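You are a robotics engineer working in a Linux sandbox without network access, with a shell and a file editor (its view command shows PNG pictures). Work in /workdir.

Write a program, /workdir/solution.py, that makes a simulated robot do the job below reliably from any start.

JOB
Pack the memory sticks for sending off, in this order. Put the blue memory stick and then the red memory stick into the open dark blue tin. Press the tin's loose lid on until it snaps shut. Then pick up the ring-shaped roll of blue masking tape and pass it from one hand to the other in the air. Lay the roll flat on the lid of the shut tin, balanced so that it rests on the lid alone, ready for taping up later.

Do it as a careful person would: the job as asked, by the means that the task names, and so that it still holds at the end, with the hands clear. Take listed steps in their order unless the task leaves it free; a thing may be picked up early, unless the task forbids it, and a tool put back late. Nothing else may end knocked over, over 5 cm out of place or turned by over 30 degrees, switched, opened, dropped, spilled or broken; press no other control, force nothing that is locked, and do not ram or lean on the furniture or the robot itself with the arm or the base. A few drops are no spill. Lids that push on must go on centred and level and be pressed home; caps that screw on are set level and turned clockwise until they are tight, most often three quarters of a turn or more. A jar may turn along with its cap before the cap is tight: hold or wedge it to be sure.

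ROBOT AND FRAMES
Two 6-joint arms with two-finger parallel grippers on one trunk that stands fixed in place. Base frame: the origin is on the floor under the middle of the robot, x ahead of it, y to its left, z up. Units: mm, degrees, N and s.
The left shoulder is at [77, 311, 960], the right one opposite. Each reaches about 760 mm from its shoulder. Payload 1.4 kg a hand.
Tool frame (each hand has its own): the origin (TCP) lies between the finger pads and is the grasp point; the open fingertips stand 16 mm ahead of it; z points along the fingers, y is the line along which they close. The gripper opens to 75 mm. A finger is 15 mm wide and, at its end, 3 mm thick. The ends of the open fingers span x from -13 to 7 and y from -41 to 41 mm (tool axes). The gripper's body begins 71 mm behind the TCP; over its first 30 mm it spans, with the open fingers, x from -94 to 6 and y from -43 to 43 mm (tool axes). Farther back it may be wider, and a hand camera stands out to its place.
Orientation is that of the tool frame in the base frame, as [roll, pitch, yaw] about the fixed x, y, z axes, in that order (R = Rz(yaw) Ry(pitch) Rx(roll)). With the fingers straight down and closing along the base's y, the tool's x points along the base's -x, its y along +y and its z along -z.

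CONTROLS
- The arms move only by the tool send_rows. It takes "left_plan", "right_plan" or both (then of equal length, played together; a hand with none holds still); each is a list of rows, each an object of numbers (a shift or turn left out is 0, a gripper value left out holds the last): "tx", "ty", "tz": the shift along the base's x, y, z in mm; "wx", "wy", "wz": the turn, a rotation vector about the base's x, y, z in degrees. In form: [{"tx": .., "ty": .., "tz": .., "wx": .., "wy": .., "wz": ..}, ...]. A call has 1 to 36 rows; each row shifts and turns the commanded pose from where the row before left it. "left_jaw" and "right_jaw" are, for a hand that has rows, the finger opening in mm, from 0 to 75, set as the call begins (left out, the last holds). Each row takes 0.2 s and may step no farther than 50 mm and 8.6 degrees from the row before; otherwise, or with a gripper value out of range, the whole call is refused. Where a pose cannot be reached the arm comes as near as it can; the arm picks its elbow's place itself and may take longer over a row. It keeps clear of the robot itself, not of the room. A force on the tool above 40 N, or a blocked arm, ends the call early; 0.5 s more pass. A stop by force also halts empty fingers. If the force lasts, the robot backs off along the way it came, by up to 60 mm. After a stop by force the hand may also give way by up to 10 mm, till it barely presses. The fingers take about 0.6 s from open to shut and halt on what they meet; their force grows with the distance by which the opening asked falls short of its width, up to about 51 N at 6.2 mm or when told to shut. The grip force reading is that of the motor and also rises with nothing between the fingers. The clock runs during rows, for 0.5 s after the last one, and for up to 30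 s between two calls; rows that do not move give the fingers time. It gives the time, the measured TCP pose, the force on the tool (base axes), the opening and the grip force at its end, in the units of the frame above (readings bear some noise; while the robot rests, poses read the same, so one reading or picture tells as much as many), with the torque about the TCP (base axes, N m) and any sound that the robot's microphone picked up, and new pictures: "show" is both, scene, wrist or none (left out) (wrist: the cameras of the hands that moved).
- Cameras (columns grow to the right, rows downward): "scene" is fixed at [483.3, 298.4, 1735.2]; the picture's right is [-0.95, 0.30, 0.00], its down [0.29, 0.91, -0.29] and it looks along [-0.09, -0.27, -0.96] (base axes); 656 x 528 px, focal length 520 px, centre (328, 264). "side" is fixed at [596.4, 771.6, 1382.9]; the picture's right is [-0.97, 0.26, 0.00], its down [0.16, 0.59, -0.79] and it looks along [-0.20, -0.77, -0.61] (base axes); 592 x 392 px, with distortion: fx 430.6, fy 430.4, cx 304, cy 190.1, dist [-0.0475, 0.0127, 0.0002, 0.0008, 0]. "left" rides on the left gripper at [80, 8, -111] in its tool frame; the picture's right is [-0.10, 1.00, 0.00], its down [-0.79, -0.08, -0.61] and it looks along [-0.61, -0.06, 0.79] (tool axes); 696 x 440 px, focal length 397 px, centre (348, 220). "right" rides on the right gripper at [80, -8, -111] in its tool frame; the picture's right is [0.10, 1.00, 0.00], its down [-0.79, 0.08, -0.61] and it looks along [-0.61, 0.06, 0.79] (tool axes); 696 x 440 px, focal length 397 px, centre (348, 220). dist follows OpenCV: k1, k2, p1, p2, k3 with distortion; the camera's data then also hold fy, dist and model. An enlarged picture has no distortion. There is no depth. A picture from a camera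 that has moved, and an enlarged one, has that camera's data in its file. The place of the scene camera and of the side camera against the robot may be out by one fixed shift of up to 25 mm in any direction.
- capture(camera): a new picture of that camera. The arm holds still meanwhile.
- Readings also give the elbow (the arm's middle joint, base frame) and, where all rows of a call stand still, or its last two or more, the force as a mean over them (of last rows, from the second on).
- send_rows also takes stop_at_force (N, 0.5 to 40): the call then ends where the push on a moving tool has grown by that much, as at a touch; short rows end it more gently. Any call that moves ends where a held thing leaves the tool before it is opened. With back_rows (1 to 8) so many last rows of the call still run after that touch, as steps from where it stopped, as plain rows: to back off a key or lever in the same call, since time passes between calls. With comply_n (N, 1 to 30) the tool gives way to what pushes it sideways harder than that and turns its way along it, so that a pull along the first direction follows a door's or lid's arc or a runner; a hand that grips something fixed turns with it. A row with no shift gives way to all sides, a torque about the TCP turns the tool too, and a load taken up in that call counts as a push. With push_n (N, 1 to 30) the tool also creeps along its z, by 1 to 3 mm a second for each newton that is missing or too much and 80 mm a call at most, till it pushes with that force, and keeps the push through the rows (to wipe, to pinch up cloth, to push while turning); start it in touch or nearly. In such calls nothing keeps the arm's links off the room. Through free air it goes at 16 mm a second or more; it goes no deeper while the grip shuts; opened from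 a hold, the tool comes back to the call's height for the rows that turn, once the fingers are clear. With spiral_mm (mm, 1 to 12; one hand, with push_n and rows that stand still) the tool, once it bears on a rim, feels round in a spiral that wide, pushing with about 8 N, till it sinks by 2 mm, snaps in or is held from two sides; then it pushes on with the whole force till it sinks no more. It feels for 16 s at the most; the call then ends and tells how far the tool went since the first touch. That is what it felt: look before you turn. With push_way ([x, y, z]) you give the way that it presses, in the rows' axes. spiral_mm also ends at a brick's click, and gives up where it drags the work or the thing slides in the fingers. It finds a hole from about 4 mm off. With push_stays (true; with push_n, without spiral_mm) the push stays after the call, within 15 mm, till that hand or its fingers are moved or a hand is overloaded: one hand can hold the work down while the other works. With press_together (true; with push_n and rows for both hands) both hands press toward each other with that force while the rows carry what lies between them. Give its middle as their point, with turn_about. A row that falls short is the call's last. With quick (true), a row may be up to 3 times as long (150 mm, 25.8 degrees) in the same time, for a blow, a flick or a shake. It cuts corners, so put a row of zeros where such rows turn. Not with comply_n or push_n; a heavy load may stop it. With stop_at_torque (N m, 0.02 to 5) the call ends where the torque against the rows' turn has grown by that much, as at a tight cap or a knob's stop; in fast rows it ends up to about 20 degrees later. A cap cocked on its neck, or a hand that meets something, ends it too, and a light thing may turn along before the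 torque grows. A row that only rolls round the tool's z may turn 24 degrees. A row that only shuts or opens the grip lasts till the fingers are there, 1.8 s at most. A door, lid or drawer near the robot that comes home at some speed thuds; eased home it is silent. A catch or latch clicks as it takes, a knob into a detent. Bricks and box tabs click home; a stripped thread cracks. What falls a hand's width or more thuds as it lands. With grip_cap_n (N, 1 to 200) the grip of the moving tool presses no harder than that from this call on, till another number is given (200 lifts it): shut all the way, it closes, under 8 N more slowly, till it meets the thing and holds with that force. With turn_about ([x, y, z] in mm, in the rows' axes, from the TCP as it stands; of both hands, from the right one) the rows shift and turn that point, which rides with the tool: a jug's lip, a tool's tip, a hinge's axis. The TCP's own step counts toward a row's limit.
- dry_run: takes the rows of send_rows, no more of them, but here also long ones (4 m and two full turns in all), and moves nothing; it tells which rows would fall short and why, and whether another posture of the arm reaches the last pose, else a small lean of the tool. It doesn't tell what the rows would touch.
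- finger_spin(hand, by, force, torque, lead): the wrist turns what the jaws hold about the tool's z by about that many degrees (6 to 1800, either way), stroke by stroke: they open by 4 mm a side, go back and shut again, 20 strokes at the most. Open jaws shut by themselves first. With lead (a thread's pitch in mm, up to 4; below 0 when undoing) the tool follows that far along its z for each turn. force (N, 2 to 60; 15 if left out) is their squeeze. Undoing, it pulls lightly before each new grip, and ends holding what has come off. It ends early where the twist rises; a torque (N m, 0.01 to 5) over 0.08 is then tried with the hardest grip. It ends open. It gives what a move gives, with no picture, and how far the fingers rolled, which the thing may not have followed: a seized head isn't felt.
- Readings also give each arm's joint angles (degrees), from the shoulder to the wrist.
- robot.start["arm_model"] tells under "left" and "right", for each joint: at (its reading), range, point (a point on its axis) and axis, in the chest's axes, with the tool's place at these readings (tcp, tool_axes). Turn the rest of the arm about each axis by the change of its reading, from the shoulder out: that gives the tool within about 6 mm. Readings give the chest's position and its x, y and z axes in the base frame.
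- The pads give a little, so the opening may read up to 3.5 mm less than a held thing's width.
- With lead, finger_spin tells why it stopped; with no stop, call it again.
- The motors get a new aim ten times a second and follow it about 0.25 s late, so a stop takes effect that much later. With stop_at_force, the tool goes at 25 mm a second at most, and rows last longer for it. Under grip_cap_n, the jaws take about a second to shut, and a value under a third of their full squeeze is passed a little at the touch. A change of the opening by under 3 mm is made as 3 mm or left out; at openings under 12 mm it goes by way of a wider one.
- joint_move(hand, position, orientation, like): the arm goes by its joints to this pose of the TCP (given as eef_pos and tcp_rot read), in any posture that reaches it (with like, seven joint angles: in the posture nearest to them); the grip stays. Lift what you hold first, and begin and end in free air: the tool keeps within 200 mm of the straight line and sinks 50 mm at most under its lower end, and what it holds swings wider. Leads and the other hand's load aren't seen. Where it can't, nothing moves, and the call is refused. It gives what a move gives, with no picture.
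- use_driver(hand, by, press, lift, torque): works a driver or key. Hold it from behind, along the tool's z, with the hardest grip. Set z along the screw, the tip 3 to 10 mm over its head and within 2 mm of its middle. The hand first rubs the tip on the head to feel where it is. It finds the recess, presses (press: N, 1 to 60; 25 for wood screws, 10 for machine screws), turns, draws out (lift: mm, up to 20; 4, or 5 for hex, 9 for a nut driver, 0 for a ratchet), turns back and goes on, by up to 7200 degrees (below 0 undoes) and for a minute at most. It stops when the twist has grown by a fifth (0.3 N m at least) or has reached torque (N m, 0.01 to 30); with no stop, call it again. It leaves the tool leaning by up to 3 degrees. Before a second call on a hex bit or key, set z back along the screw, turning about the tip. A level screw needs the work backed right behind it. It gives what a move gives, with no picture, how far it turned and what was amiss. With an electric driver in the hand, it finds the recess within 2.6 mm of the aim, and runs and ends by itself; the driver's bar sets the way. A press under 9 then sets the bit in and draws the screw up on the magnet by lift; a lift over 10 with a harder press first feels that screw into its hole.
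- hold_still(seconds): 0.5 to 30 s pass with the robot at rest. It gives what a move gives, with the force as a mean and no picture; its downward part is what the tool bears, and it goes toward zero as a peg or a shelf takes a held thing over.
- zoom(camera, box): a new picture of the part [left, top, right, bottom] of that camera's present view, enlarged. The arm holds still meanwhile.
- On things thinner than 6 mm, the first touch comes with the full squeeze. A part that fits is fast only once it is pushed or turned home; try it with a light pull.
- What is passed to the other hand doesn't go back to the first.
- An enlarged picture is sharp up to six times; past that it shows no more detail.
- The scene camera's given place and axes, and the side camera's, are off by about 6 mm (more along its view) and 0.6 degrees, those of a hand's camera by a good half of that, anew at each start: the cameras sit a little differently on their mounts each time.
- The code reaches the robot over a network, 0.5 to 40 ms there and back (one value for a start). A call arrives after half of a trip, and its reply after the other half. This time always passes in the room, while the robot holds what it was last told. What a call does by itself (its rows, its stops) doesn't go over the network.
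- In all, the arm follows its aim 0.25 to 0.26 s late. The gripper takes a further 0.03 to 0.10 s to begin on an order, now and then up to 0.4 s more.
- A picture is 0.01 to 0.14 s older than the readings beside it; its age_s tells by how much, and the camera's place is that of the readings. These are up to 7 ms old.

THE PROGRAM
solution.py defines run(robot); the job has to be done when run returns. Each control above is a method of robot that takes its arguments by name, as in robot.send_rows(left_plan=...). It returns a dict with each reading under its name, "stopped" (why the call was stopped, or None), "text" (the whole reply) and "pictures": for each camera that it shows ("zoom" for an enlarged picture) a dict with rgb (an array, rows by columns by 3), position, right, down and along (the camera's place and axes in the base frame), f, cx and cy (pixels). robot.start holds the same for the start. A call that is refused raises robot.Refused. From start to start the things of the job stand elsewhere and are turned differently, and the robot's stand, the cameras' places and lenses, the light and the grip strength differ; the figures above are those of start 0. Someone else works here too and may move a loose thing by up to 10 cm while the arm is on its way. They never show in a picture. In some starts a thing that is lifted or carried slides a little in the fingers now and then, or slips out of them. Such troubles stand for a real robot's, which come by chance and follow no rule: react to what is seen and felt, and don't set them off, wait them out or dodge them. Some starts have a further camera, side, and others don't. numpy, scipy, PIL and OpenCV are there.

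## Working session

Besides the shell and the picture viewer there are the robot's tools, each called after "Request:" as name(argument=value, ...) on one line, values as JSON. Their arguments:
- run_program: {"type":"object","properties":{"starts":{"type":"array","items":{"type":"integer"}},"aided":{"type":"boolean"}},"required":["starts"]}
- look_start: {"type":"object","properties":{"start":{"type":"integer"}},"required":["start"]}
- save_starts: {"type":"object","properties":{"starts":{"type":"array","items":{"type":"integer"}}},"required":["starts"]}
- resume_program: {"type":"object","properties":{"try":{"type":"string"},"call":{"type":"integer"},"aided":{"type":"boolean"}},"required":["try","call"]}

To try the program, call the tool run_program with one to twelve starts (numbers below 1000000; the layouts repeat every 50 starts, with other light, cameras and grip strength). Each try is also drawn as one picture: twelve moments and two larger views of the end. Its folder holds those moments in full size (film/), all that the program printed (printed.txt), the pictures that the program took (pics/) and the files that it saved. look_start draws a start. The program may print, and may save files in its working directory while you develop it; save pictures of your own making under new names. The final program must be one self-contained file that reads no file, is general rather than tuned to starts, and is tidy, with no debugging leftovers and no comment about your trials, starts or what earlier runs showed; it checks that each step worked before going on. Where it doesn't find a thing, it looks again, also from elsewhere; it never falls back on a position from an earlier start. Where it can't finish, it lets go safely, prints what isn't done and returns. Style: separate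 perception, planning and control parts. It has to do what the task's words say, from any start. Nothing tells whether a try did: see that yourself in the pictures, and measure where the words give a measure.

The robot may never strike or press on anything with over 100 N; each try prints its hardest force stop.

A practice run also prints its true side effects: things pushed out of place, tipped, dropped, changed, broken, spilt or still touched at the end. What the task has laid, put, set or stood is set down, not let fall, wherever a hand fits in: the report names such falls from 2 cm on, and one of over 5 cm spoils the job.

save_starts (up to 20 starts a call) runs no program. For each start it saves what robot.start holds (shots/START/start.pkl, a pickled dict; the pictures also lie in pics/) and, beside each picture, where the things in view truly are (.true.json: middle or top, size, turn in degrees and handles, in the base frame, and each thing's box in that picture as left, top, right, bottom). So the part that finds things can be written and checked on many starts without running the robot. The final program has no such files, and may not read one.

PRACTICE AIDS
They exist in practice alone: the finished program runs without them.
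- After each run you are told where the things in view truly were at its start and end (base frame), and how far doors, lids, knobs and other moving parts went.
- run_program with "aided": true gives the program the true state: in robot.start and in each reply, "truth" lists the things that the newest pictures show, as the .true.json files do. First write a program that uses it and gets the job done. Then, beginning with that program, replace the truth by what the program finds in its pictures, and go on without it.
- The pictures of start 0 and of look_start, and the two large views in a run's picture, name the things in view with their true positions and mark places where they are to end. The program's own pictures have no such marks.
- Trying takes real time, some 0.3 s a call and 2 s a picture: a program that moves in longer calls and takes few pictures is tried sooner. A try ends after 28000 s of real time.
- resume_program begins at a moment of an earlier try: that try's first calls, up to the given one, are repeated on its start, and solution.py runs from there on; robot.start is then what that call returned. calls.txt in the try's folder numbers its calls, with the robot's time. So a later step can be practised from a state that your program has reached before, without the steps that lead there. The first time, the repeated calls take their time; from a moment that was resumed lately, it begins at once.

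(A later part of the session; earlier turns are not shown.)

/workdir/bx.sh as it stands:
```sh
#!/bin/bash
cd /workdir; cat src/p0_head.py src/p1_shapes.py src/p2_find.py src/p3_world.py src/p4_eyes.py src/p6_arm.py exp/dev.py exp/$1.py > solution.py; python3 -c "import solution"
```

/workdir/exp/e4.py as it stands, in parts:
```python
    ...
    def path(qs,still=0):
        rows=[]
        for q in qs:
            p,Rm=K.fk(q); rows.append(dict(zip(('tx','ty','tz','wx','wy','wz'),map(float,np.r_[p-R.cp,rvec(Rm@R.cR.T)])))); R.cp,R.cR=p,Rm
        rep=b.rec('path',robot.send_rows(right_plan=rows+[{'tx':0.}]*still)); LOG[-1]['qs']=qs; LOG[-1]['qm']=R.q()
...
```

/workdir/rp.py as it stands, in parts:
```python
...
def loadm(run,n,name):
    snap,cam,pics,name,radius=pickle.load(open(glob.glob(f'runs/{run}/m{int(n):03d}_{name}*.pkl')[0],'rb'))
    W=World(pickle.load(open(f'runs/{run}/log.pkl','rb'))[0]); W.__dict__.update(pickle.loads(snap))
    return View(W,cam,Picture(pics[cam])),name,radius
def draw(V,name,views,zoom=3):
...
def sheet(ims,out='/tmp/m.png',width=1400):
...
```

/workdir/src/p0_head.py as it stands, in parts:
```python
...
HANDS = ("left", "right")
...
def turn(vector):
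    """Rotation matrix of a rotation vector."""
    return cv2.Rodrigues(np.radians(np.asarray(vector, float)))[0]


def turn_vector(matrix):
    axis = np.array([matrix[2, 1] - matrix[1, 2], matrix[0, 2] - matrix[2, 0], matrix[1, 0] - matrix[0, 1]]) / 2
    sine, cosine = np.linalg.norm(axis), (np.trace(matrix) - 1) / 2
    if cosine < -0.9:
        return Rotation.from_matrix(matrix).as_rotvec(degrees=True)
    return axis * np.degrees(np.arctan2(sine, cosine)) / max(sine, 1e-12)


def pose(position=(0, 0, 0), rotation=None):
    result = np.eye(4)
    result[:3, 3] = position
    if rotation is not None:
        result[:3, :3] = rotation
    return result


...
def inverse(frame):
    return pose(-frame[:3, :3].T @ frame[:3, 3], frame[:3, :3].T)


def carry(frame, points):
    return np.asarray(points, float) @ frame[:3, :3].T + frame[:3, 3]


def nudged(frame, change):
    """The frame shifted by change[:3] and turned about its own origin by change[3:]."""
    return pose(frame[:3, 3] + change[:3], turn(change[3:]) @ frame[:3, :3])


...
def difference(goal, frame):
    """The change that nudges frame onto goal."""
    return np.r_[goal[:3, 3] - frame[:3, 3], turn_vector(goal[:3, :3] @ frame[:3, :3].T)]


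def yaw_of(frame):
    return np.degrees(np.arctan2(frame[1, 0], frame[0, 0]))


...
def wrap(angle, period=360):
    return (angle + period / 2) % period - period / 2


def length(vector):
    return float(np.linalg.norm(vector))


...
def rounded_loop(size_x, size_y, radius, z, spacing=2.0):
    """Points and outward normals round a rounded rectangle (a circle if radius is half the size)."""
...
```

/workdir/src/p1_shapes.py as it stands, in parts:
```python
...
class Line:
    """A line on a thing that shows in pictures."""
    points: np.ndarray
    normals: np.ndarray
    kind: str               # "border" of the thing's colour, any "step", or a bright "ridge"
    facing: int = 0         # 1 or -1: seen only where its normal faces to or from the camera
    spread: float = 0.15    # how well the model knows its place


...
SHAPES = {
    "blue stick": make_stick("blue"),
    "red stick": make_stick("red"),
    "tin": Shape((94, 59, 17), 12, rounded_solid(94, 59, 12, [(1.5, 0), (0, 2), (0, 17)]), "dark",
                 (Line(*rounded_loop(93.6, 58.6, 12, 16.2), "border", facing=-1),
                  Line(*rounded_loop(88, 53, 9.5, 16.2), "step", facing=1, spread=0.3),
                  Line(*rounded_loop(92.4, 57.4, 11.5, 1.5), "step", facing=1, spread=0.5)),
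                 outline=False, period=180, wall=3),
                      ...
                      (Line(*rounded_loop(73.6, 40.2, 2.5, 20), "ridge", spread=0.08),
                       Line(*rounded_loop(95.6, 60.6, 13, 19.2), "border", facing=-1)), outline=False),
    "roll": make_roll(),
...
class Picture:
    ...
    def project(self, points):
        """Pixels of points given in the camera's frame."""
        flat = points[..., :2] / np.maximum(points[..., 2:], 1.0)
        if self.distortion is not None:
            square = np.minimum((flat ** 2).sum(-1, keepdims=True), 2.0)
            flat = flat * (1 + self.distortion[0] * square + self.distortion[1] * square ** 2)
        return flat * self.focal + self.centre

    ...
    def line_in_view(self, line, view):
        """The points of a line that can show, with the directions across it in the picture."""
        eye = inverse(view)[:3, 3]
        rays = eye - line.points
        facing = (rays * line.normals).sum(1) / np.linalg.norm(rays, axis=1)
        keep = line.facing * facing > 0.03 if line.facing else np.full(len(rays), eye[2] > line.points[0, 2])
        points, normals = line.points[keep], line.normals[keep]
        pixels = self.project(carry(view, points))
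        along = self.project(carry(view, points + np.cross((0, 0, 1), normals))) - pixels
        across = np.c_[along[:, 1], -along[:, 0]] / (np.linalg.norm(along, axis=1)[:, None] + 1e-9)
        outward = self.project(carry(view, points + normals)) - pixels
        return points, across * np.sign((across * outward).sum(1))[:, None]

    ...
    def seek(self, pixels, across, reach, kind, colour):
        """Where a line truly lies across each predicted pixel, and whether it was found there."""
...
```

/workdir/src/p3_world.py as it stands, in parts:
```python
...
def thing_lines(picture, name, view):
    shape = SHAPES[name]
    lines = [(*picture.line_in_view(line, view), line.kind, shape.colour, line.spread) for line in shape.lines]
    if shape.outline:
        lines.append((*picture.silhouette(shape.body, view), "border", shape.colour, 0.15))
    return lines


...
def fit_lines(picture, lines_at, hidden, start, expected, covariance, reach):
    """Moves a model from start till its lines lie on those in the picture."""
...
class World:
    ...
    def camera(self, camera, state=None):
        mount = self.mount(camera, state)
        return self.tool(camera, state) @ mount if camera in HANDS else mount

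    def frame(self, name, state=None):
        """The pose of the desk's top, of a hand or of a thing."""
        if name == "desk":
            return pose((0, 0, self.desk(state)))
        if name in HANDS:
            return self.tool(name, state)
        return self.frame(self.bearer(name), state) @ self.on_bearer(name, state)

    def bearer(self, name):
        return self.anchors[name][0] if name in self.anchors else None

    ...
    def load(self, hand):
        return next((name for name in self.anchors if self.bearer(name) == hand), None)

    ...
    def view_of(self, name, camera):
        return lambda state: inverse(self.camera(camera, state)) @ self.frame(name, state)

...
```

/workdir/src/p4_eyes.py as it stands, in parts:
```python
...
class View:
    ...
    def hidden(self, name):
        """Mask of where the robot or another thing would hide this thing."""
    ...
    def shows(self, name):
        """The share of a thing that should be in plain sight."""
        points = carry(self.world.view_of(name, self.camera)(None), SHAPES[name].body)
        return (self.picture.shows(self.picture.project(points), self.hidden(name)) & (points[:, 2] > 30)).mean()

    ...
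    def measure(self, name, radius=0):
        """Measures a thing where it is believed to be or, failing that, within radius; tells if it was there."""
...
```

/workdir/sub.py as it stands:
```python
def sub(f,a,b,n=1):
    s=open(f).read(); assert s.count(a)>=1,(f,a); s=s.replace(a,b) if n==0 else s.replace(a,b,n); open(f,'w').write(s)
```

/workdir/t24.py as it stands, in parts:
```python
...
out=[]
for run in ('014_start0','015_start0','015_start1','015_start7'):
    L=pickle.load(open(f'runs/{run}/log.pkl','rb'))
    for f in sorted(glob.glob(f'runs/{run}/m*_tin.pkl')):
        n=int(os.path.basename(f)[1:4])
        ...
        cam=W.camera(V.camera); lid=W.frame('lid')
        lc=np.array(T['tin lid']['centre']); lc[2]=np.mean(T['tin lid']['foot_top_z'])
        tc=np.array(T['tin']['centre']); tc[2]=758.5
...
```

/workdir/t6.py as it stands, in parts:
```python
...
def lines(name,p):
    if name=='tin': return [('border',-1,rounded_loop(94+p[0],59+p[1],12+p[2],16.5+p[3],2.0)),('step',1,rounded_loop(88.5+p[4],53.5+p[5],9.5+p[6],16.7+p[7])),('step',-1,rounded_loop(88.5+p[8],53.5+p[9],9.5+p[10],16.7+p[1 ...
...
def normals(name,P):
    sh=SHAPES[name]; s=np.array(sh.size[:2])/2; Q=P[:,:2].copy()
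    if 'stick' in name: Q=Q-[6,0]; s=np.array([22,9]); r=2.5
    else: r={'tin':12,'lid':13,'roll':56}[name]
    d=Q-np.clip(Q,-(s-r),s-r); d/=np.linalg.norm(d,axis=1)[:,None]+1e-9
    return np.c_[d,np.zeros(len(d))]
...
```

```bash
cd /workdir
cat rp.py; python3 t24.py 2>&1 | cut -c1-200
```

```text
# replay a measurement: rp.py run file [radius]
import pickle,sys,glob
for f in ('p0_head','p1_shapes','p2_find','p3_world','p4_eyes','p5_plan'): exec(open(f'src/{f}.py').read())
np.set_printoptions(precision=1,suppress=True,linewidth=170)
def loadm(run,n,name):
    snap,cam,pics,name,radius=pickle.load(open(glob.glob(f'runs/{run}/m{int(n):03d}_{name}*.pkl')[0],'rb'))
    W=World(pickle.load(open(f'runs/{run}/log.pkl','rb'))[0]); W.__dict__.update(pickle.loads(snap))
    return View(W,cam,Picture(pics[cam])),name,radius
def draw(V,name,views,zoom=3):
    P=V.picture; hid=V.hidden(name); im=P.rgb.copy(); im[hid>0]*=0.6
    im=cv2.resize(im.astype(np.uint8),None,fx=zoom,fy=zoom,interpolation=cv2.INTER_CUBIC); allp=[]
    for view,col in views:
        for pts,across,kind,colour,sp in thing_lines(P,name,view):
            px=P.project(carry(view,pts)); allp.append(px)
            if not len(px): continue
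            t,found=P.seek(px,across,2.5,kind,colour)
            for p,f in zip(px,found): cv2.circle(im,tuple((p*zoom).astype(int).tolist()),2 if f else 1,col if f else (255,0,255),-1)
    a=np.vstack(allp); lo=np.maximum(a.min(0)-25,0)*zoom; hi=(a.max(0)+25)*zoom
    return im[int(lo[1]):int(hi[1]),int(lo[0]):int(hi[0])]
def sheet(ims,out='/tmp/m.png',width=1400):
    rows=[[]]; 
    for im in ims:
        if sum(i.shape[1] for i in rows[-1])+im.shape[1]>width and rows[-1]: rows.append([])
        rows[-1].append(im)
    M=np.zeros((sum(max(i.shape[0] for i in r) for r in rows),max(sum(i.shape[1] for i in r) for r in rows),3),np.uint8); y=0
    for r in rows:
        x=0
        for i in r: M[y:y+i.shape[0],x:x+i.shape[1]]=i; x+=i.shape[1]
        y+=max(i.shape[0] for i in r)
    cv2.imwrite(out,M[...,::-1])
if __name__=='__main__':
    ims=[]
    for a in sys.argv[2:]:
        run=sys.argv[1]
        if '/' in a: run,a=a.split('/')
        V,name,radius=loadm(run,*a.split(':')); W=V.world; va=W.view_of(name,V.camera); v0=va(None); f=V.fit(name)
        print(a,name,'plain',round(f.support,2),f.count,'surprise',round(W.surprise(f,*V.expect(name)),1),round(W.surprise(f,*V.expect(name,ROUGH)),1),difference(W.camera(V.camera)@f.view,W.frame(name)),'sd',np.sqrt(np.diag(W.expect(va)[1])))
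        if radius:
            s=V.sight(name,radius); g=V.fit(name,s.frame,ROUGH); print('   sight',round(s.score,2),difference(s.frame,W.frame(name)),round(g.support,2),g.count,'surprise',round(W.surprise(g,*V.expect(name)),1),round(W.surprise(g,*V.expect(name,ROUGH)),1))
        ok=V.measure(name,radius); print('   ->',ok,W.on_bearer(name)[:3,3],round(yaw_of(W.on_bearer(name))),round(tilt_of(W.on_bearer(name)),1))
        ims.append(draw(V,name,[(va(None) if ok else f.view,(0,255,0))],2))
    sheet(ims)
start0 187 eye [175  82 131] est-true [0.65 3.47 2.12]  bord-far 2.3 bord-side -1.6 rim-near -1.2 rim-side -1.4 foot-near -2.8 foot-side -4.9
start0 191 eye [123  -5 119] est-true [-2.33 -0.31 -0.97]  bord-side -0.2 rim-near -1.0
start0 194 eye [122  -9 118] est-true [-1.88 -0.53 -1.04]  bord-side -0.4 rim-near -0.7
start0 197 eye [122  -8 116] est-true [-1.93  0.28 -1.56]  bord-side -0.5 rim-near -0.4 foot-near -1.7
start0 86 eye [163  78 144] est-true [-1.79  0.23 -0.57]  bord-far 1.6 bord-side -1.7 rim-near -1.3 rim-side -1.9 foot-near -2.8 foot-side -3.8
start0 90 eye [110  -8 129] est-true [-2.08  0.75 -2.17]  rim-near 0.8 foot-near -1.7
start0 93 eye [110  -8 127] est-true [-3.88 -0.66 -1.6 ]  rim-near 0.9 foot-near -1.5
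start0 96 eye [108 -10 132] est-true [-2.18  1.24 -1.08]  bord-side -0.3 rim-near -1.0
start0 99 eye [109 -10 131] est-true [-1.47  0.43 -0.98]  bord-side -0.3 rim-near 0.7
start0 102 eye [111  -7 126] est-true [-3.39  0.71 -0.86]  rim-near -3.2 foot-near -2.2
start0 130 eye [159  74 145] est-true [-2.3   0.28 -1.53]  bord-far 0.2 bord-side -2.4 rim-near -0.5 rim-side -1.9 foot-near -2.0 foot-side -4.0
start0 134 eye [112  -8 126] est-true [-2.95 -0.24  1.62]  rim-near 0.3 foot-near -2.2
start0 137 eye [111 -10 133] est-true [-1.52  0.28 -0.87]  rim-near 0.6 foot-near -1.8
start0 140 eye [110  -8 128] est-true [-2.38  0.78 -1.24]  rim-near 0.1 foot-near -2.4
start0 151 eye [154  73 144] est-true [-2.76  0.36 -1.57]  bord-far -1.0 bord-side -2.9 rim-near -0.4 rim-side -1.6 foot-near -1.7 foot-side -3.0
start0 155 eye [114  -8 123] est-true [-2.67  0.26 -1.96]  rim-near 0.3 foot-near -2.3
start0 166 eye [158  72 142] est-true [-1.9  -0.44 -0.61]  bord-far -0.4 bord-side -1.1 rim-near -0.4 rim-side -3.1 foot-near -1.7 foot-side 5.4
start0 170 eye [113 -10 123] est-true [-1.8  -0.2  -1.69]  bord-side -0.0 rim-near 0.9 foot-near -1.6
start0 173 eye [116  -9 118] est-true [-1.43  0.36 -1.09]  bord-side -0.3 rim-near 1.0 foot-near -1.5
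start0 176 eye [113 -11 123] est-true [-1.93 -0.24 -1.47]  bord-side -0.5 rim-near 0.8 foot-near -1.7
start0 179 eye [113 -10 122] est-true [-1.89  0.36 -0.95]  bord-side -0.5 rim-near 0.3 foot-near -2.1
start0 182 eye [115  -9 122] est-true [-2.05  0.35 -0.78]  bord-side -0.4 rim-near 0.1 foot-near -2.2
start1 150 eye [181  76 117] est-true [4.31 4.77 2.18]  bord-far 1.6 bord-side -0.3 rim-near -1.0 rim-side -3.3 foot-near 3.9 foot-side -5.4
start1 154 eye [131   0 107] est-true [1.45 7.99 0.68]  bord-side -1.3 rim-near 0.8
start1 165 eye [180  87 106] est-true [-0.03  4.95 -1.6 ]  bord-far 0.7 bord-side -3.2 rim-near -1.0 rim-side -0.4 foot-near -2.3 foot-side -5.0
start1 169 eye [131   4  94] est-true [-0.43  0.6  -0.95]  bord-side -0.9 foot-near -0.2
start1 200 eye [172  79 129] est-true [ 2.31  4.72 -0.41]  bord-far -0.5 bord-side -2.8 rim-near 0.4 rim-side -2.3 foot-near -1.1 foot-side -4.2
start1 204 eye [122  -2 120] est-true [-1.4   1.62 -2.78]  bord-side -1.5 rim-near 1.1
start1 207 eye [122  -7 110] est-true [-1.96 -0.49 -1.12]  rim-near -1.2 foot-near -1.0
start1 210 eye [118  -9 117] est-true [-1.98  1.   -1.22]  bord-side -1.7 rim-near 0.5
start1 213 eye [120  -9 121] est-true [-1.18  0.84 -1.63]  bord-side -1.4 rim-near 1.5
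start1 216 eye [123 -10 114] est-true [-0.34 -0.12 -2.34]  rim-near 1.3 foot-near -1.3
start7 96 eye [155  77 139] est-true [-0.6   0.18 -0.57]  bord-far 1.0 bord-side -1.8 rim-near -0.2 rim-side 0.9 foot-near -1.8 foot-side -4.2
start7 100 eye [104  -7 124] est-true [-1.79 -0.06 -1.29]  rim-near -1.0
start7 103 eye [105  -7 124] est-true [-1.68 -0.25 -1.41]  rim-near -0.8
start7 106 eye [105  -5 124] est-true [-1.25  0.34 -1.5 ]  rim-near -0.4
start7 109 eye [104  -9 124] est-true [-1.68 -0.32 -1.63]  rim-near -0.7
start7 112 eye [104  -8 123] est-true [-1.84 -0.13 -1.31]  rim-near -1.0
start7 123 eye [146  76 140] est-true [-3.67  0.53 -0.42]  bord-far 1.3 bord-side -2.0 rim-near -2.2 rim-side 1.3 foot-near -3.6 foot-side -3.9
start7 127 eye [102  -9 121] est-true [-1.76  0.1  -1.6 ]  bord-side -0.4 rim-near -0.8
start7 130 eye [ 99 -10 129] est-true [-1.94 -0.11 -2.08]  bord-side -0.5 rim-near -0.6
start7 133 eye [ 98  -9 129] est-true [-1.89 -0.04 -1.88]  bord-side -0.4 rim-near -1.0
start7 136 eye [100  -8 128] est-true [-2.19  0.14 -1.34]  bord-side -0.4 rim-near -1.2
start7 139 eye [100  -9 130] est-true [-1.85  0.49 -1.18]  bord-side -0.6 rim-near -1.2
```

```bash
cd /workdir && cat > t26.py <<'EOF'
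import sys
args=sys.argv[1:]; sys.argv=['x']
exec(open('rp.py').read().split("if __name__")[0])
ims=[]
for a in args:
    run,n=a.split('/'); V,name,r=loadm(run,n,'tin'); W=V.world; P=V.picture
    px=P.project(carry(W.view_of('tin',V.camera)(None),SHAPES['tin'].body)); lo=np.maximum(px.min(0)-15,0).astype(int); hi=(px.max(0)+15).astype(int)
    im=(255*(P.rgb[lo[1]:hi[1],lo[0]:hi[0]]/255)**0.6).astype(np.uint8)
    ims.append(cv2.resize(im,None,fx=3,fy=3,interpolation=cv2.INTER_CUBIC))
sheet(ims)
EOF
python3 t26.py 015_start0/130 015_start0/137 015_start1/200 015_start7/127
```

```text
(no output)
```

View /tmp/m.png

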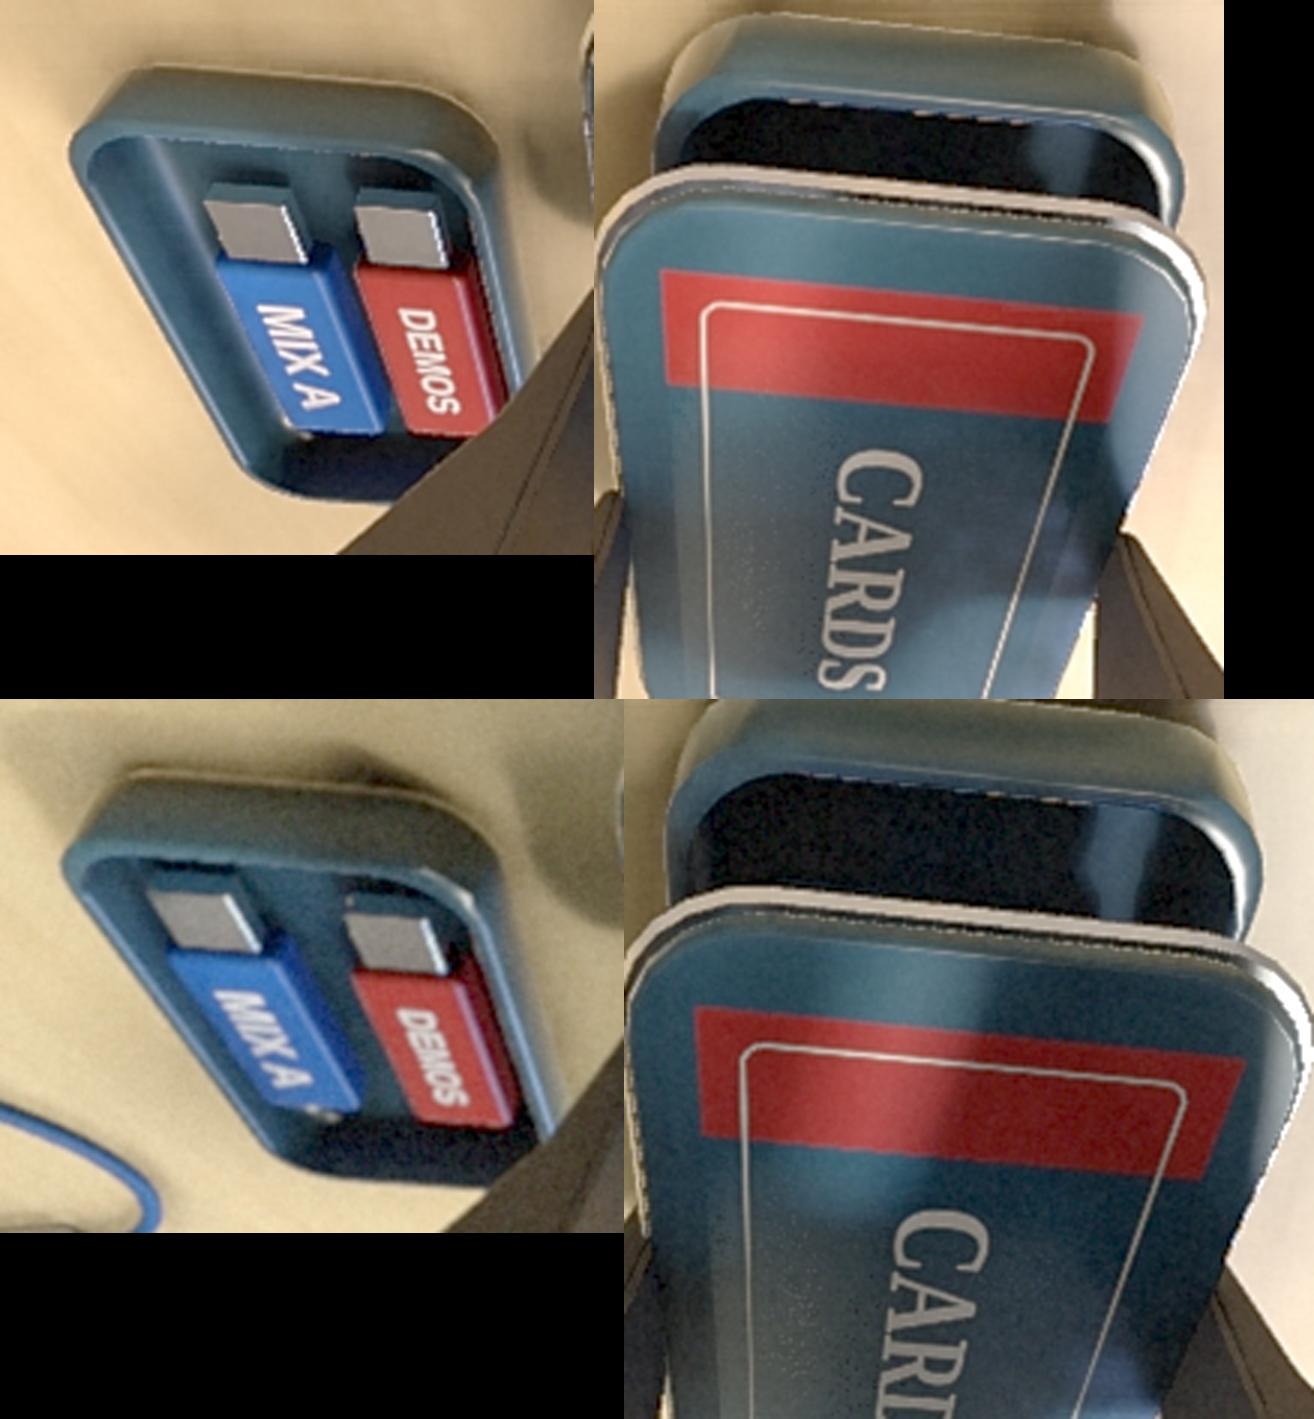

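```bash
cd /workdir && cat > t27.py <<'EOF'
import sys,os
sys.argv=['x']
exec(open('rp.py').read().split("if __name__")[0])
from scipy.optimize import least_squares
from scipy.sparse import lil_matrix
np.set_printoptions(precision=2)
Vs=[]
for f in sorted(glob.glob('runs/01[2-5]*/m*_tin.pkl')):
    if 'shut' in f: continue
    run=f.split('/')[1]; n=int(os.path.basename(f)[1:4])
    try: V,name,r=loadm(run,n,'tin')
    except Exception as e: continue
    if V.camera not in HANDS or V.world.bearer('tin')!='desk' or V.shows('tin')<0.6: continue
    if V.measure('tin',r): Vs.append((run,n,V,V.world.view_of('tin',V.camera)(None),V.hidden('tin')))
print(len(Vs))
def setp(p):
    SHAPES['tin'].lines=(Line(*rounded_loop(93.6,58.6,p[0],16.2),"border",facing=-1),
      Line(*rounded_loop(94-2*p[1],59-2*p[1],p[2],16.2+p[3]),"step",facing=1,spread=0.3),
      Line(*rounded_loop(94-2*p[4],59-2*p[4],p[5],p[6]),"step",facing=1,spread=0.5))
def model(p,k,pts,nr,p0):
    # move points of line k from p0 to p
    ins=[(0,0),(p0[1],p[1]),(p0[4],p[4])][k]; dz=[0,p[3]-p0[3],p[6]-p0[6]][k]; dr=[p[0]-p0[0],p[2]-p0[2],p[5]-p0[5]][k]
    return pts-nr*((ins[1]-ins[0])+dr*(np.abs(nr[:,0])+np.abs(nr[:,1])-1))[:,None]+(0,0,dz)
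p=np.array([12,3,9.5,0,0.8,11.5,1.5]); views=[v[3] for v in Vs]
for it in range(3):
    setp(p); M=[]
    for i,(run,n,V,v0,hid) in enumerate(Vs):
        P=V.picture
        for k,line in enumerate(SHAPES['tin'].lines):
            pts,across=P.line_in_view(line,views[i]); idx=[np.abs(line.points-q).sum(1).argmin() for q in pts]; nr=line.normals[idx]
            if not len(pts): continue
            px=P.project(carry(views[i],pts)); sh=P.shows(px,hid)
            eye=inverse(views[i])[:3,3]; ray=eye-pts; fc=(ray*nr).sum(1)/np.linalg.norm(ray,axis=1)
            if k: sh&=fc>0.25
            if sh.sum()<3: continue
            t,fd=P.seek(px[sh],across[sh],6,line.kind,'dark')
            if fd.any(): M.append((i,k,pts[sh][fd],nr[sh][fd],across[sh][fd],t[fd],fc[sh][fd]))
    p0=p.copy()
    def res(x,split=False):
        q=x[:7]; out=[]; vs=[nudged(v,x[7+6*i:13+6*i]) for i,v in enumerate(views)]
        for i,k,pts,nr,ac,t,fc in M: out.append(((t-Vs[i][2].picture.project(carry(vs[i],model(q,k,pts,nr,p0))))*ac).sum(1))
        if split: return out
        return np.concatenate(out+[np.concatenate([difference(vs[i],Vs[i][3])*(0.02,0.02,0.02,1,1,1) for i in range(len(vs))])])
    x0=np.r_[p,np.zeros(6*len(Vs))]; S=lil_matrix((len(res(x0)),len(x0))); r=0
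    for m in M: S[r:r+len(m[2]),:7]=1; S[r:r+len(m[2]),7+6*m[0]:13+6*m[0]]=1; r+=len(m[2])
    for i in range(len(Vs)): S[r+6*i:r+6*i+6,7+6*i:13+6*i]=1
    s=least_squares(res,x0,loss='cauchy',f_scale=0.6,jac_sparsity=S,max_nfev=25,diff_step=None)
    p=s.x[:7]; R=res(s.x,True); views=[nudged(v,s.x[7+6*i:13+6*i]) for i,v in enumerate(views)]
    print(p,[np.median(np.abs(np.concatenate([r for r,m in zip(R,M) if m[1]==k]))).round(2) for k in range(3)])
for k in range(3):
    r=np.concatenate([r for r,m in zip(R,M) if m[1]==k]); fc=np.concatenate([m[6] for m in M if m[1]==k]); e=np.arange(-0.9,0.91,0.15)
    print(k,[f'{a:.2f}:{np.median(r[(fc>a)&(fc<a+.15)]):.1f}/{np.percentile(np.abs(r[(fc>a)&(fc<a+.15)]),75):.1f}' for a in e if ((fc>a)&(fc<a+.15)).sum()>20])
d=np.array([(inverse(v[3])@w)[:3,3] for v,w in zip(Vs,views)]); print('shift z',d[:,2].mean(),np.abs(d).mean(0))
EOF
time python3 t27.py
```

```text
69
[11.92  2.93 10.35 -0.31  2.06 11.11  2.08] [np.float64(0.15), np.float64(0.79), np.float64(0.56)]
[11.95  2.95 11.2  -0.43  2.16 10.15  2.14] [np.float64(0.14), np.float64(0.73), np.float64(0.34)]
[11.95  2.88 11.73 -0.4   2.35  9.8   1.84] [np.float64(0.13), np.float64(0.69), np.float64(0.3)]
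0 ['-0.90:-0.0/0.3', '-0.75:0.1/0.2', '-0.60:-0.0/0.2', '-0.45:0.0/0.2', '-0.30:-0.0/0.3', '-0.15:0.1/0.4']
1 ['0.15:-0.2/1.4', '0.30:0.0/1.7', '0.45:0.4/2.8', '0.60:0.3/1.9', '0.75:-0.3/2.4', '0.90:-2.6/3.2']
2 ['0.15:0.7/3.0', '0.30:0.1/0.5', '0.45:-0.1/0.6', '0.60:0.0/0.5', '0.75:0.7/2.2']
shift z 0.08031835366187705 [0.14 0.25 0.15]
real	0m35.686s
user	0m41.043s
sys	0m2.482s
```

```bash
cd /workdir && python3 - <<'EOF'
from sub import sub
sub('src/p1_shapes.py','''    facing: int = 0         # 1 or -1: seen only where its normal faces to or from the camera''',
'''    facing: float = 0       # seen only where its normal faces to (or, below 0, from) the camera by this cosine''')
sub('src/p1_shapes.py','''                 (Line(*rounded_loop(93.6, 58.6, 12, 16.2), "border", facing=-1),
                  Line(*rounded_loop(88, 53, 9.5, 16.2), "step", facing=1, spread=0.3),
                  Line(*rounded_loop(92.4, 57.4, 11.5, 1.5), "step", facing=1, spread=0.5)),''',
'''                 (Line(*rounded_loop(93.6, 58.6, 12, 16.2), "border", facing=-0.03),
                  Line(*rounded_loop(88.2, 53.2, 11, 15.8), "step", facing=0.25, spread=0.8),
                  Line(*rounded_loop(89.3, 54.3, 9.8, 1.85), "step", facing=0.3, spread=0.3)),''')
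sub('src/p1_shapes.py','"border", facing=-1)), outline','"border", facing=-0.03)), outline')
sub('src/p1_shapes.py','keep = line.facing * facing > 0.03 if','keep = facing / line.facing > 1 if')
EOF
python3 t24.py 2>&1 | cut -c1-170
```

```text
start0 187 eye [175  82 131] est-true [0.88 3.72 0.1 ]  bord-far 2.3 bord-side -1.6 rim-near -1.6 rim-side 2.3 foot-near -1.4
start0 191 eye [123  -5 119] est-true [-1.62 -0.23 -0.96]  bord-side -0.2 rim-near -1.3 foot-near -0.8
start0 194 eye [122  -9 118] est-true [-1.42 -0.61 -1.04]  bord-side -0.4 rim-near -1.1 foot-near 0.2
start0 197 eye [122  -8 116] est-true [-1.45  0.27 -1.75]  bord-side -0.5 rim-near -0.7 foot-near -0.1
start0 86 eye [163  78 144] est-true [-0.83  0.96 -0.41]  bord-far 1.6 bord-side -1.7 rim-near -1.6 rim-side -2.9 foot-near -1.3
start0 90 eye [110  -8 129] est-true [-0.69  1.12 -1.61]  rim-near 0.5 foot-near 0.0
start0 93 eye [110  -8 127] est-true [-1.08  0.12 -2.28]  rim-near 0.5 foot-near 0.2
start0 96 eye [108 -10 132] est-true [-1.81  1.46 -1.08]  bord-side -0.3 rim-near -0.3
start0 99 eye [109 -10 131] est-true [-1.07  0.57 -1.3 ]  bord-side -0.3 rim-near 0.4 foot-near 0.4
start0 102 eye [111  -7 126] est-true [-1.64  2.63 -1.94]  rim-near -1.7 foot-near -0.5
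start0 130 eye [159  74 145] est-true [-1.65  0.65 -0.9 ]  bord-far 0.2 bord-side -2.4 rim-near -0.9 rim-side -3.5 foot-near -0.5
start0 134 eye [112  -8 126] est-true [-1.13 -0.1  -1.41]  rim-near 0.0 foot-near -0.4
start0 137 eye [111 -10 133] est-true [-0.95  0.2  -0.69]  rim-near 0.3 foot-near 0.3
start0 140 eye [110  -8 128] est-true [-1.79  2.14 -1.91]  rim-near -0.3 foot-near -0.7
start0 151 eye [154  73 144] est-true [-2.44  0.4  -1.62]  bord-far -1.0 bord-side -2.9 rim-near -0.7 rim-side -3.4 foot-near -0.2
start0 155 eye [114  -8 123] est-true [-1.38  0.76 -1.29]  rim-near -0.1 foot-near -0.6
start0 166 eye [158  72 142] est-true [-1.47 -0.35 -0.52]  bord-far -0.4 bord-side -1.1 rim-near -0.8 foot-near -0.2
start0 170 eye [113 -10 123] est-true [-1.07 -0.16 -1.83]  bord-side -0.0 rim-near 0.6 foot-near 0.1
start0 173 eye [116  -9 118] est-true [-0.84  0.29 -1.47]  bord-side -0.3 rim-near 0.6 foot-near 0.2
start0 176 eye [113 -11 123] est-true [-1.38 -0.17 -1.71]  bord-side -0.5 rim-near 0.4 foot-near 0.0
start0 179 eye [113 -10 122] est-true [-1.33  0.46 -1.24]  bord-side -0.5 rim-near -0.0 foot-near -0.4
start0 182 eye [115  -9 122] est-true [-1.48  0.41 -1.21]  bord-side -0.4 rim-near -0.2 foot-near -0.6
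start1 150 eye [181  76 117] est-true [ 0.79  0.84 -1.16]  bord-far 1.6 bord-side -0.3 rim-near -1.3 rim-side -4.0 foot-near -0.9
start1 154 eye [131   0 107] est-true [0.63 6.47 0.08]  bord-side -1.3 rim-near 0.4
start1 165 eye [180  87 106] est-true [-0.4   4.65 -0.94]  bord-far 0.7 bord-side -3.2 rim-near -1.4 rim-side -0.7 foot-near -1.1 foot-side 1.8
start1 169 eye [131   4  94] est-true [-0.29  6.22 -0.33]  bord-side -0.9 foot-near 1.3
start1 200 eye [172  79 129] est-true [1.96 4.07 0.17]  bord-far -0.5 bord-side -2.8 rim-near -0.0 rim-side -2.6 foot-near 0.3
start1 204 eye [122  -2 120] est-true [-1.21  1.31 -2.47]  bord-side -1.5 rim-near 0.7 foot-near 0.9
start1 207 eye [122  -7 110] est-true [-0.78 -0.19 -2.15]  rim-near -1.6 foot-near 0.6
start1 210 eye [118  -9 117] est-true [-1.93  1.16 -1.32]  bord-side -1.7 rim-near 0.2
start1 213 eye [120  -9 121] est-true [-1.51  1.23 -1.4 ]  bord-side -1.4 rim-near 1.1
start1 216 eye [123 -10 114] est-true [-0.56 -0.58 -1.43]  rim-near 1.0 foot-near 0.4
start7 96 eye [155  77 139] est-true [0.33 2.7  1.  ]  bord-far 1.0 bord-side -1.8 rim-near -0.6 rim-side 0.7 foot-near -0.3
start7 100 eye [104  -7 124] est-true [-1.89  0.34 -1.33]  rim-near -1.3
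start7 103 eye [105  -7 124] est-true [-1.83 -0.81 -1.18]  rim-near -1.1
start7 106 eye [105  -5 124] est-true [-1.3  -0.18 -1.17]  rim-near -0.7
start7 109 eye [104  -9 124] est-true [-1.76 -0.35 -1.42]  rim-near -1.0
start7 112 eye [104  -8 123] est-true [-1.92 -0.76 -1.11]  rim-near -1.3
start7 123 eye [146  76 140] est-true [-3.3   0.59 -0.37]  bord-far 1.3 bord-side -2.0 rim-near -2.5 rim-side 1.0 foot-near -2.1
start7 127 eye [102  -9 121] est-true [-1.32  0.23 -1.82]  bord-side -0.4 rim-near -1.1
start7 130 eye [ 99 -10 129] est-true [-1.39 -0.07 -2.14]  bord-side -0.5 rim-near -0.3
start7 133 eye [ 98  -9 129] est-true [-1.78 -0.05 -1.8 ]  bord-side -0.4 rim-near -1.3
start7 136 eye [100  -8 128] est-true [-1.6   0.17 -1.79]  bord-side -0.4 rim-near -0.3 foot-near -0.4
start7 139 eye [100  -9 130] est-true [-1.54  0.52 -1.3 ]  bord-side -0.6 rim-near -1.5
```

```bash
cd /workdir && cat > t28.py <<'EOF'
import sys,os,re
runs=sys.argv[1:] or ('014_start0','015_start0','015_start1','015_start7')
sys.argv=['x']
exec(open('rp.py').read().split("if __name__")[0])
np.set_printoptions(precision=2)
base=[l.points.copy() for l in SHAPES['tin'].lines]; items=[]
for run in runs:
    L=pickle.load(open(f'runs/{run}/log.pkl','rb'))
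    for f in sorted(glob.glob(f'runs/{run}/m*_tin.pkl')):
        n=int(os.path.basename(f)[1:4])
        if 'shut' in f or not os.path.exists(f.replace('_tin','_lid')): continue
        V,name,r=loadm(run,n,'tin'); W=V.world
        T={t['name']:t for t in L[n]['truth']}
        if 'tin lid' not in T or 'tin' not in T: continue
        cam=W.camera(V.camera); lid=W.frame('lid')
        lc=np.array(T['tin lid']['centre']); lc[2]=np.mean(T['tin lid']['foot_top_z'])
        tc=np.array(T['tin']['centre']); tc[2]=758.5
        est=W.frame('tin'); pos=carry(lid,(0,0,1.5))+turn((0,0,wrap(yaw_of(est)-T['tin']['yaw'],180)))@(tc-lc)-(0,0,8.5)
        items.append((run,n,V,inverse(cam)@pose(pos,est[:3,:3]),V.hidden('tin')))
for sx_,sy_ in ((1,1),(1,0.99),(0.99,0.99),(0.99,0.98)):
    for l,b in zip(SHAPES['tin'].lines,base): l.points=b*(sx_,sy_,1)
    out={0:[],1:[]}
    for run,n,V,view,hid in items:
        P=V.picture; f=fit_lines(P,lambda v:thing_lines(P,'tin',v),hid,view,view,np.diag([5,5,5,.5,.5,.5])**2.,10)
        eye=inverse(view)[:3,3]; rel=(inverse(view)@f.view)[:3,3]*(np.sign(eye[0]),1,1); out[int(abs(eye[1])>40)].append([*rel,f.support])
    for k in out: a=np.array(out[k]); print(sx_,sy_,['hover','beside'][k],len(a),np.median(a,0),a.std(0))
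EOF
python3 t28.py
```

```text
1 1 hover 34 [-0.96  0.13 -1.25  0.98] [2.   0.63 3.48 0.07]
1 1 beside 10 [-1.    1.57 -0.32  0.96] [1.67 1.48 1.4  0.04]
1 0.99 hover 34 [-0.31  0.06 -0.05  0.99] [1.67 0.58 2.86 0.06]
1 0.99 beside 10 [-0.07  2.6   0.36  0.97] [2.13 1.5  1.59 0.06]
0.99 0.99 hover 34 [ 0.12  0.08 -0.12  1.  ] [2.29 0.62 3.63 0.06]
0.99 0.99 beside 10 [-0.3   2.52  0.51  0.98] [1.96 1.41 1.57 0.04]
0.99 0.98 hover 34 [0.73 0.03 0.96 0.99] [1.22 0.68 1.98 0.04]
0.99 0.98 beside 10 [0.55 2.61 1.46 0.98] [1.74 1.77 1.28 0.05]
```

```bash
cd /workdir && python3 - <<'EOF'
from sub import sub
sub('src/p1_shapes.py','''(Line(*rounded_loop(93.6, 58.6, 12, 16.2), "border", facing=-0.03),
                  Line(*rounded_loop(88.2, 53.2, 11, 15.8), "step", facing=0.25, spread=0.8),
                  Line(*rounded_loop(89.3, 54.3, 9.8, 1.85), "step", facing=0.3, spread=0.3)),''',
'''(Line(*rounded_loop(93.1, 58.0, 12, 16.2), "border", facing=-0.03),
                  Line(*rounded_loop(87.7, 52.6, 11, 15.8), "step", facing=0.25, spread=0.8),
                  Line(*rounded_loop(88.8, 53.7, 9.8, 1.85), "step", facing=0.3, spread=0.3)),''')
EOF
cat > t29.py <<'EOF'
exec(open('t28.py').read().split("for sx_,sy_")[0])
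for run,n,V,view,hid in items:
    P=V.picture; eye=inverse(view)[:3,3]
    if abs(eye[1])<40: continue
    f=fit_lines(P,lambda v:thing_lines(P,'tin',v),hid,view,view,np.diag([5,5,5,3,3,3])**2.,10)
    W=V.world; lv=W.view_of('lid',V.camera)(None); L=pickle.load(open(f'runs/{run}/log.pkl','rb')); T={t['name']:t for t in L[n]['truth']}
    lc=np.array(T['tin lid']['centre']); lc[2]=np.mean(T['tin lid']['foot_top_z']); tc=np.array(T['tin']['centre']); tc[2]=750
    rel=carry(inverse(f.view)@lv,(0,0,1.5)); tr=turn((0,0,-T['tin']['yaw']))@(lc-tc); tr[:2]*=np.sign(tr[1]*rel[1])
    print(run,n,'lid in tin frame',rel,'true',tr,'dist err %.1f'%(length(rel)-length(tr)),'turn of free fit',turn_vector((inverse(view)@f.view)[:3,:3]),round(f.support,2))
EOF
python3 t29.py
```

```text
014_start0 187 lid in tin frame [-48.32  84.21  45.66] true [-51.28  89.42  46.  ] dist err -5.6 turn of free fit [-1.22 -0.68  0.43] 0.98
015_start0 86 lid in tin frame [-50.55  86.25  44.19] true [-50.04  87.55  45.5 ] dist err -1.3 turn of free fit [ 0.84 -0.77  0.35] 0.99
015_start0 130 lid in tin frame [-47.12  82.62  45.9 ] true [-46.58  83.95  46.5 ] dist err -1.1 turn of free fit [ 0.9  -0.44  0.14] 0.98
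015_start0 151 lid in tin frame [-41.25  80.61  48.1 ] true [-40.26  81.7   48.  ] dist err -0.4 turn of free fit [0.8 0.3 0.2] 1.0
015_start0 166 lid in tin frame [-40.23  80.14  59.21] true [-40.14  80.71  60.  ] dist err -0.8 turn of free fit [0.42 0.28 0.08] 0.99
015_start1 150 lid in tin frame [-47.82  77.31  44.11] true [-51.54  84.19  45.  ] dist err -7.4 turn of free fit [-2.27  0.39 -0.79] 0.95
015_start1 165 lid in tin frame [-54.85  96.71  35.01] true [-53.86  97.51  36.  ] dist err -0.5 turn of free fit [ 1.37 -0.53  1.37] 0.98
015_start1 200 lid in tin frame [-48.56  85.16  41.87] true [-50.28  89.2   44.5 ] dist err -5.0 turn of free fit [ 0.75  0.4  -0.34] 0.95
015_start7 96 lid in tin frame [-46.78  81.76  43.97] true [-47.97  85.55  46.5 ] dist err -4.6 turn of free fit [ 0.44 -0.23 -0.51] 0.97
015_start7 123 lid in tin frame [-39.35  83.5   63.16] true [-38.13  84.52  64.  ] dist err -0.8 turn of free fit [ 0.68 -0.22  0.55] 0.99
```

```bash
cd /workdir && cat > t29.py <<'EOF'
exec(open('t28.py').read().split("for sx_,sy_")[0])
ims=[]
for f1,f2 in ((0.25,0.3),(0.35,0.35),(0.45,0.4)):
  SHAPES['tin'].lines[1].facing=f1; SHAPES['tin'].lines[2].facing=f2; o=[]
  for run,n,V,view,hid in items:
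    P=V.picture; eye=inverse(view)[:3,3]
    if abs(eye[1])<40: continue
    f=fit_lines(P,lambda v:thing_lines(P,'tin',v),hid,view,view,np.diag([5,5,5,.5,.5,.5])**2.,10)
    o.append(length((inverse(view)@f.view)[:3,3]))
    if f1==0.45 and n in (187,150,200,96): ims.append(draw(V,'tin',[(f.view,(0,255,0))],3))
  print(f1,f2,np.array(o))
sheet(ims)
EOF
python3 t29.py
```

```text
0.25 0.3 [7.37 2.72 2.34 2.58 0.91 2.07 5.67 5.74 4.52 3.1 ]
0.35 0.35 [4.03 2.66 2.33 2.66 0.85 1.81 5.8  2.65 2.15 3.12]
0.45 0.4 [4.46 2.66 2.33 2.68 0.82 1.92 7.85 2.93 2.   3.11]
```

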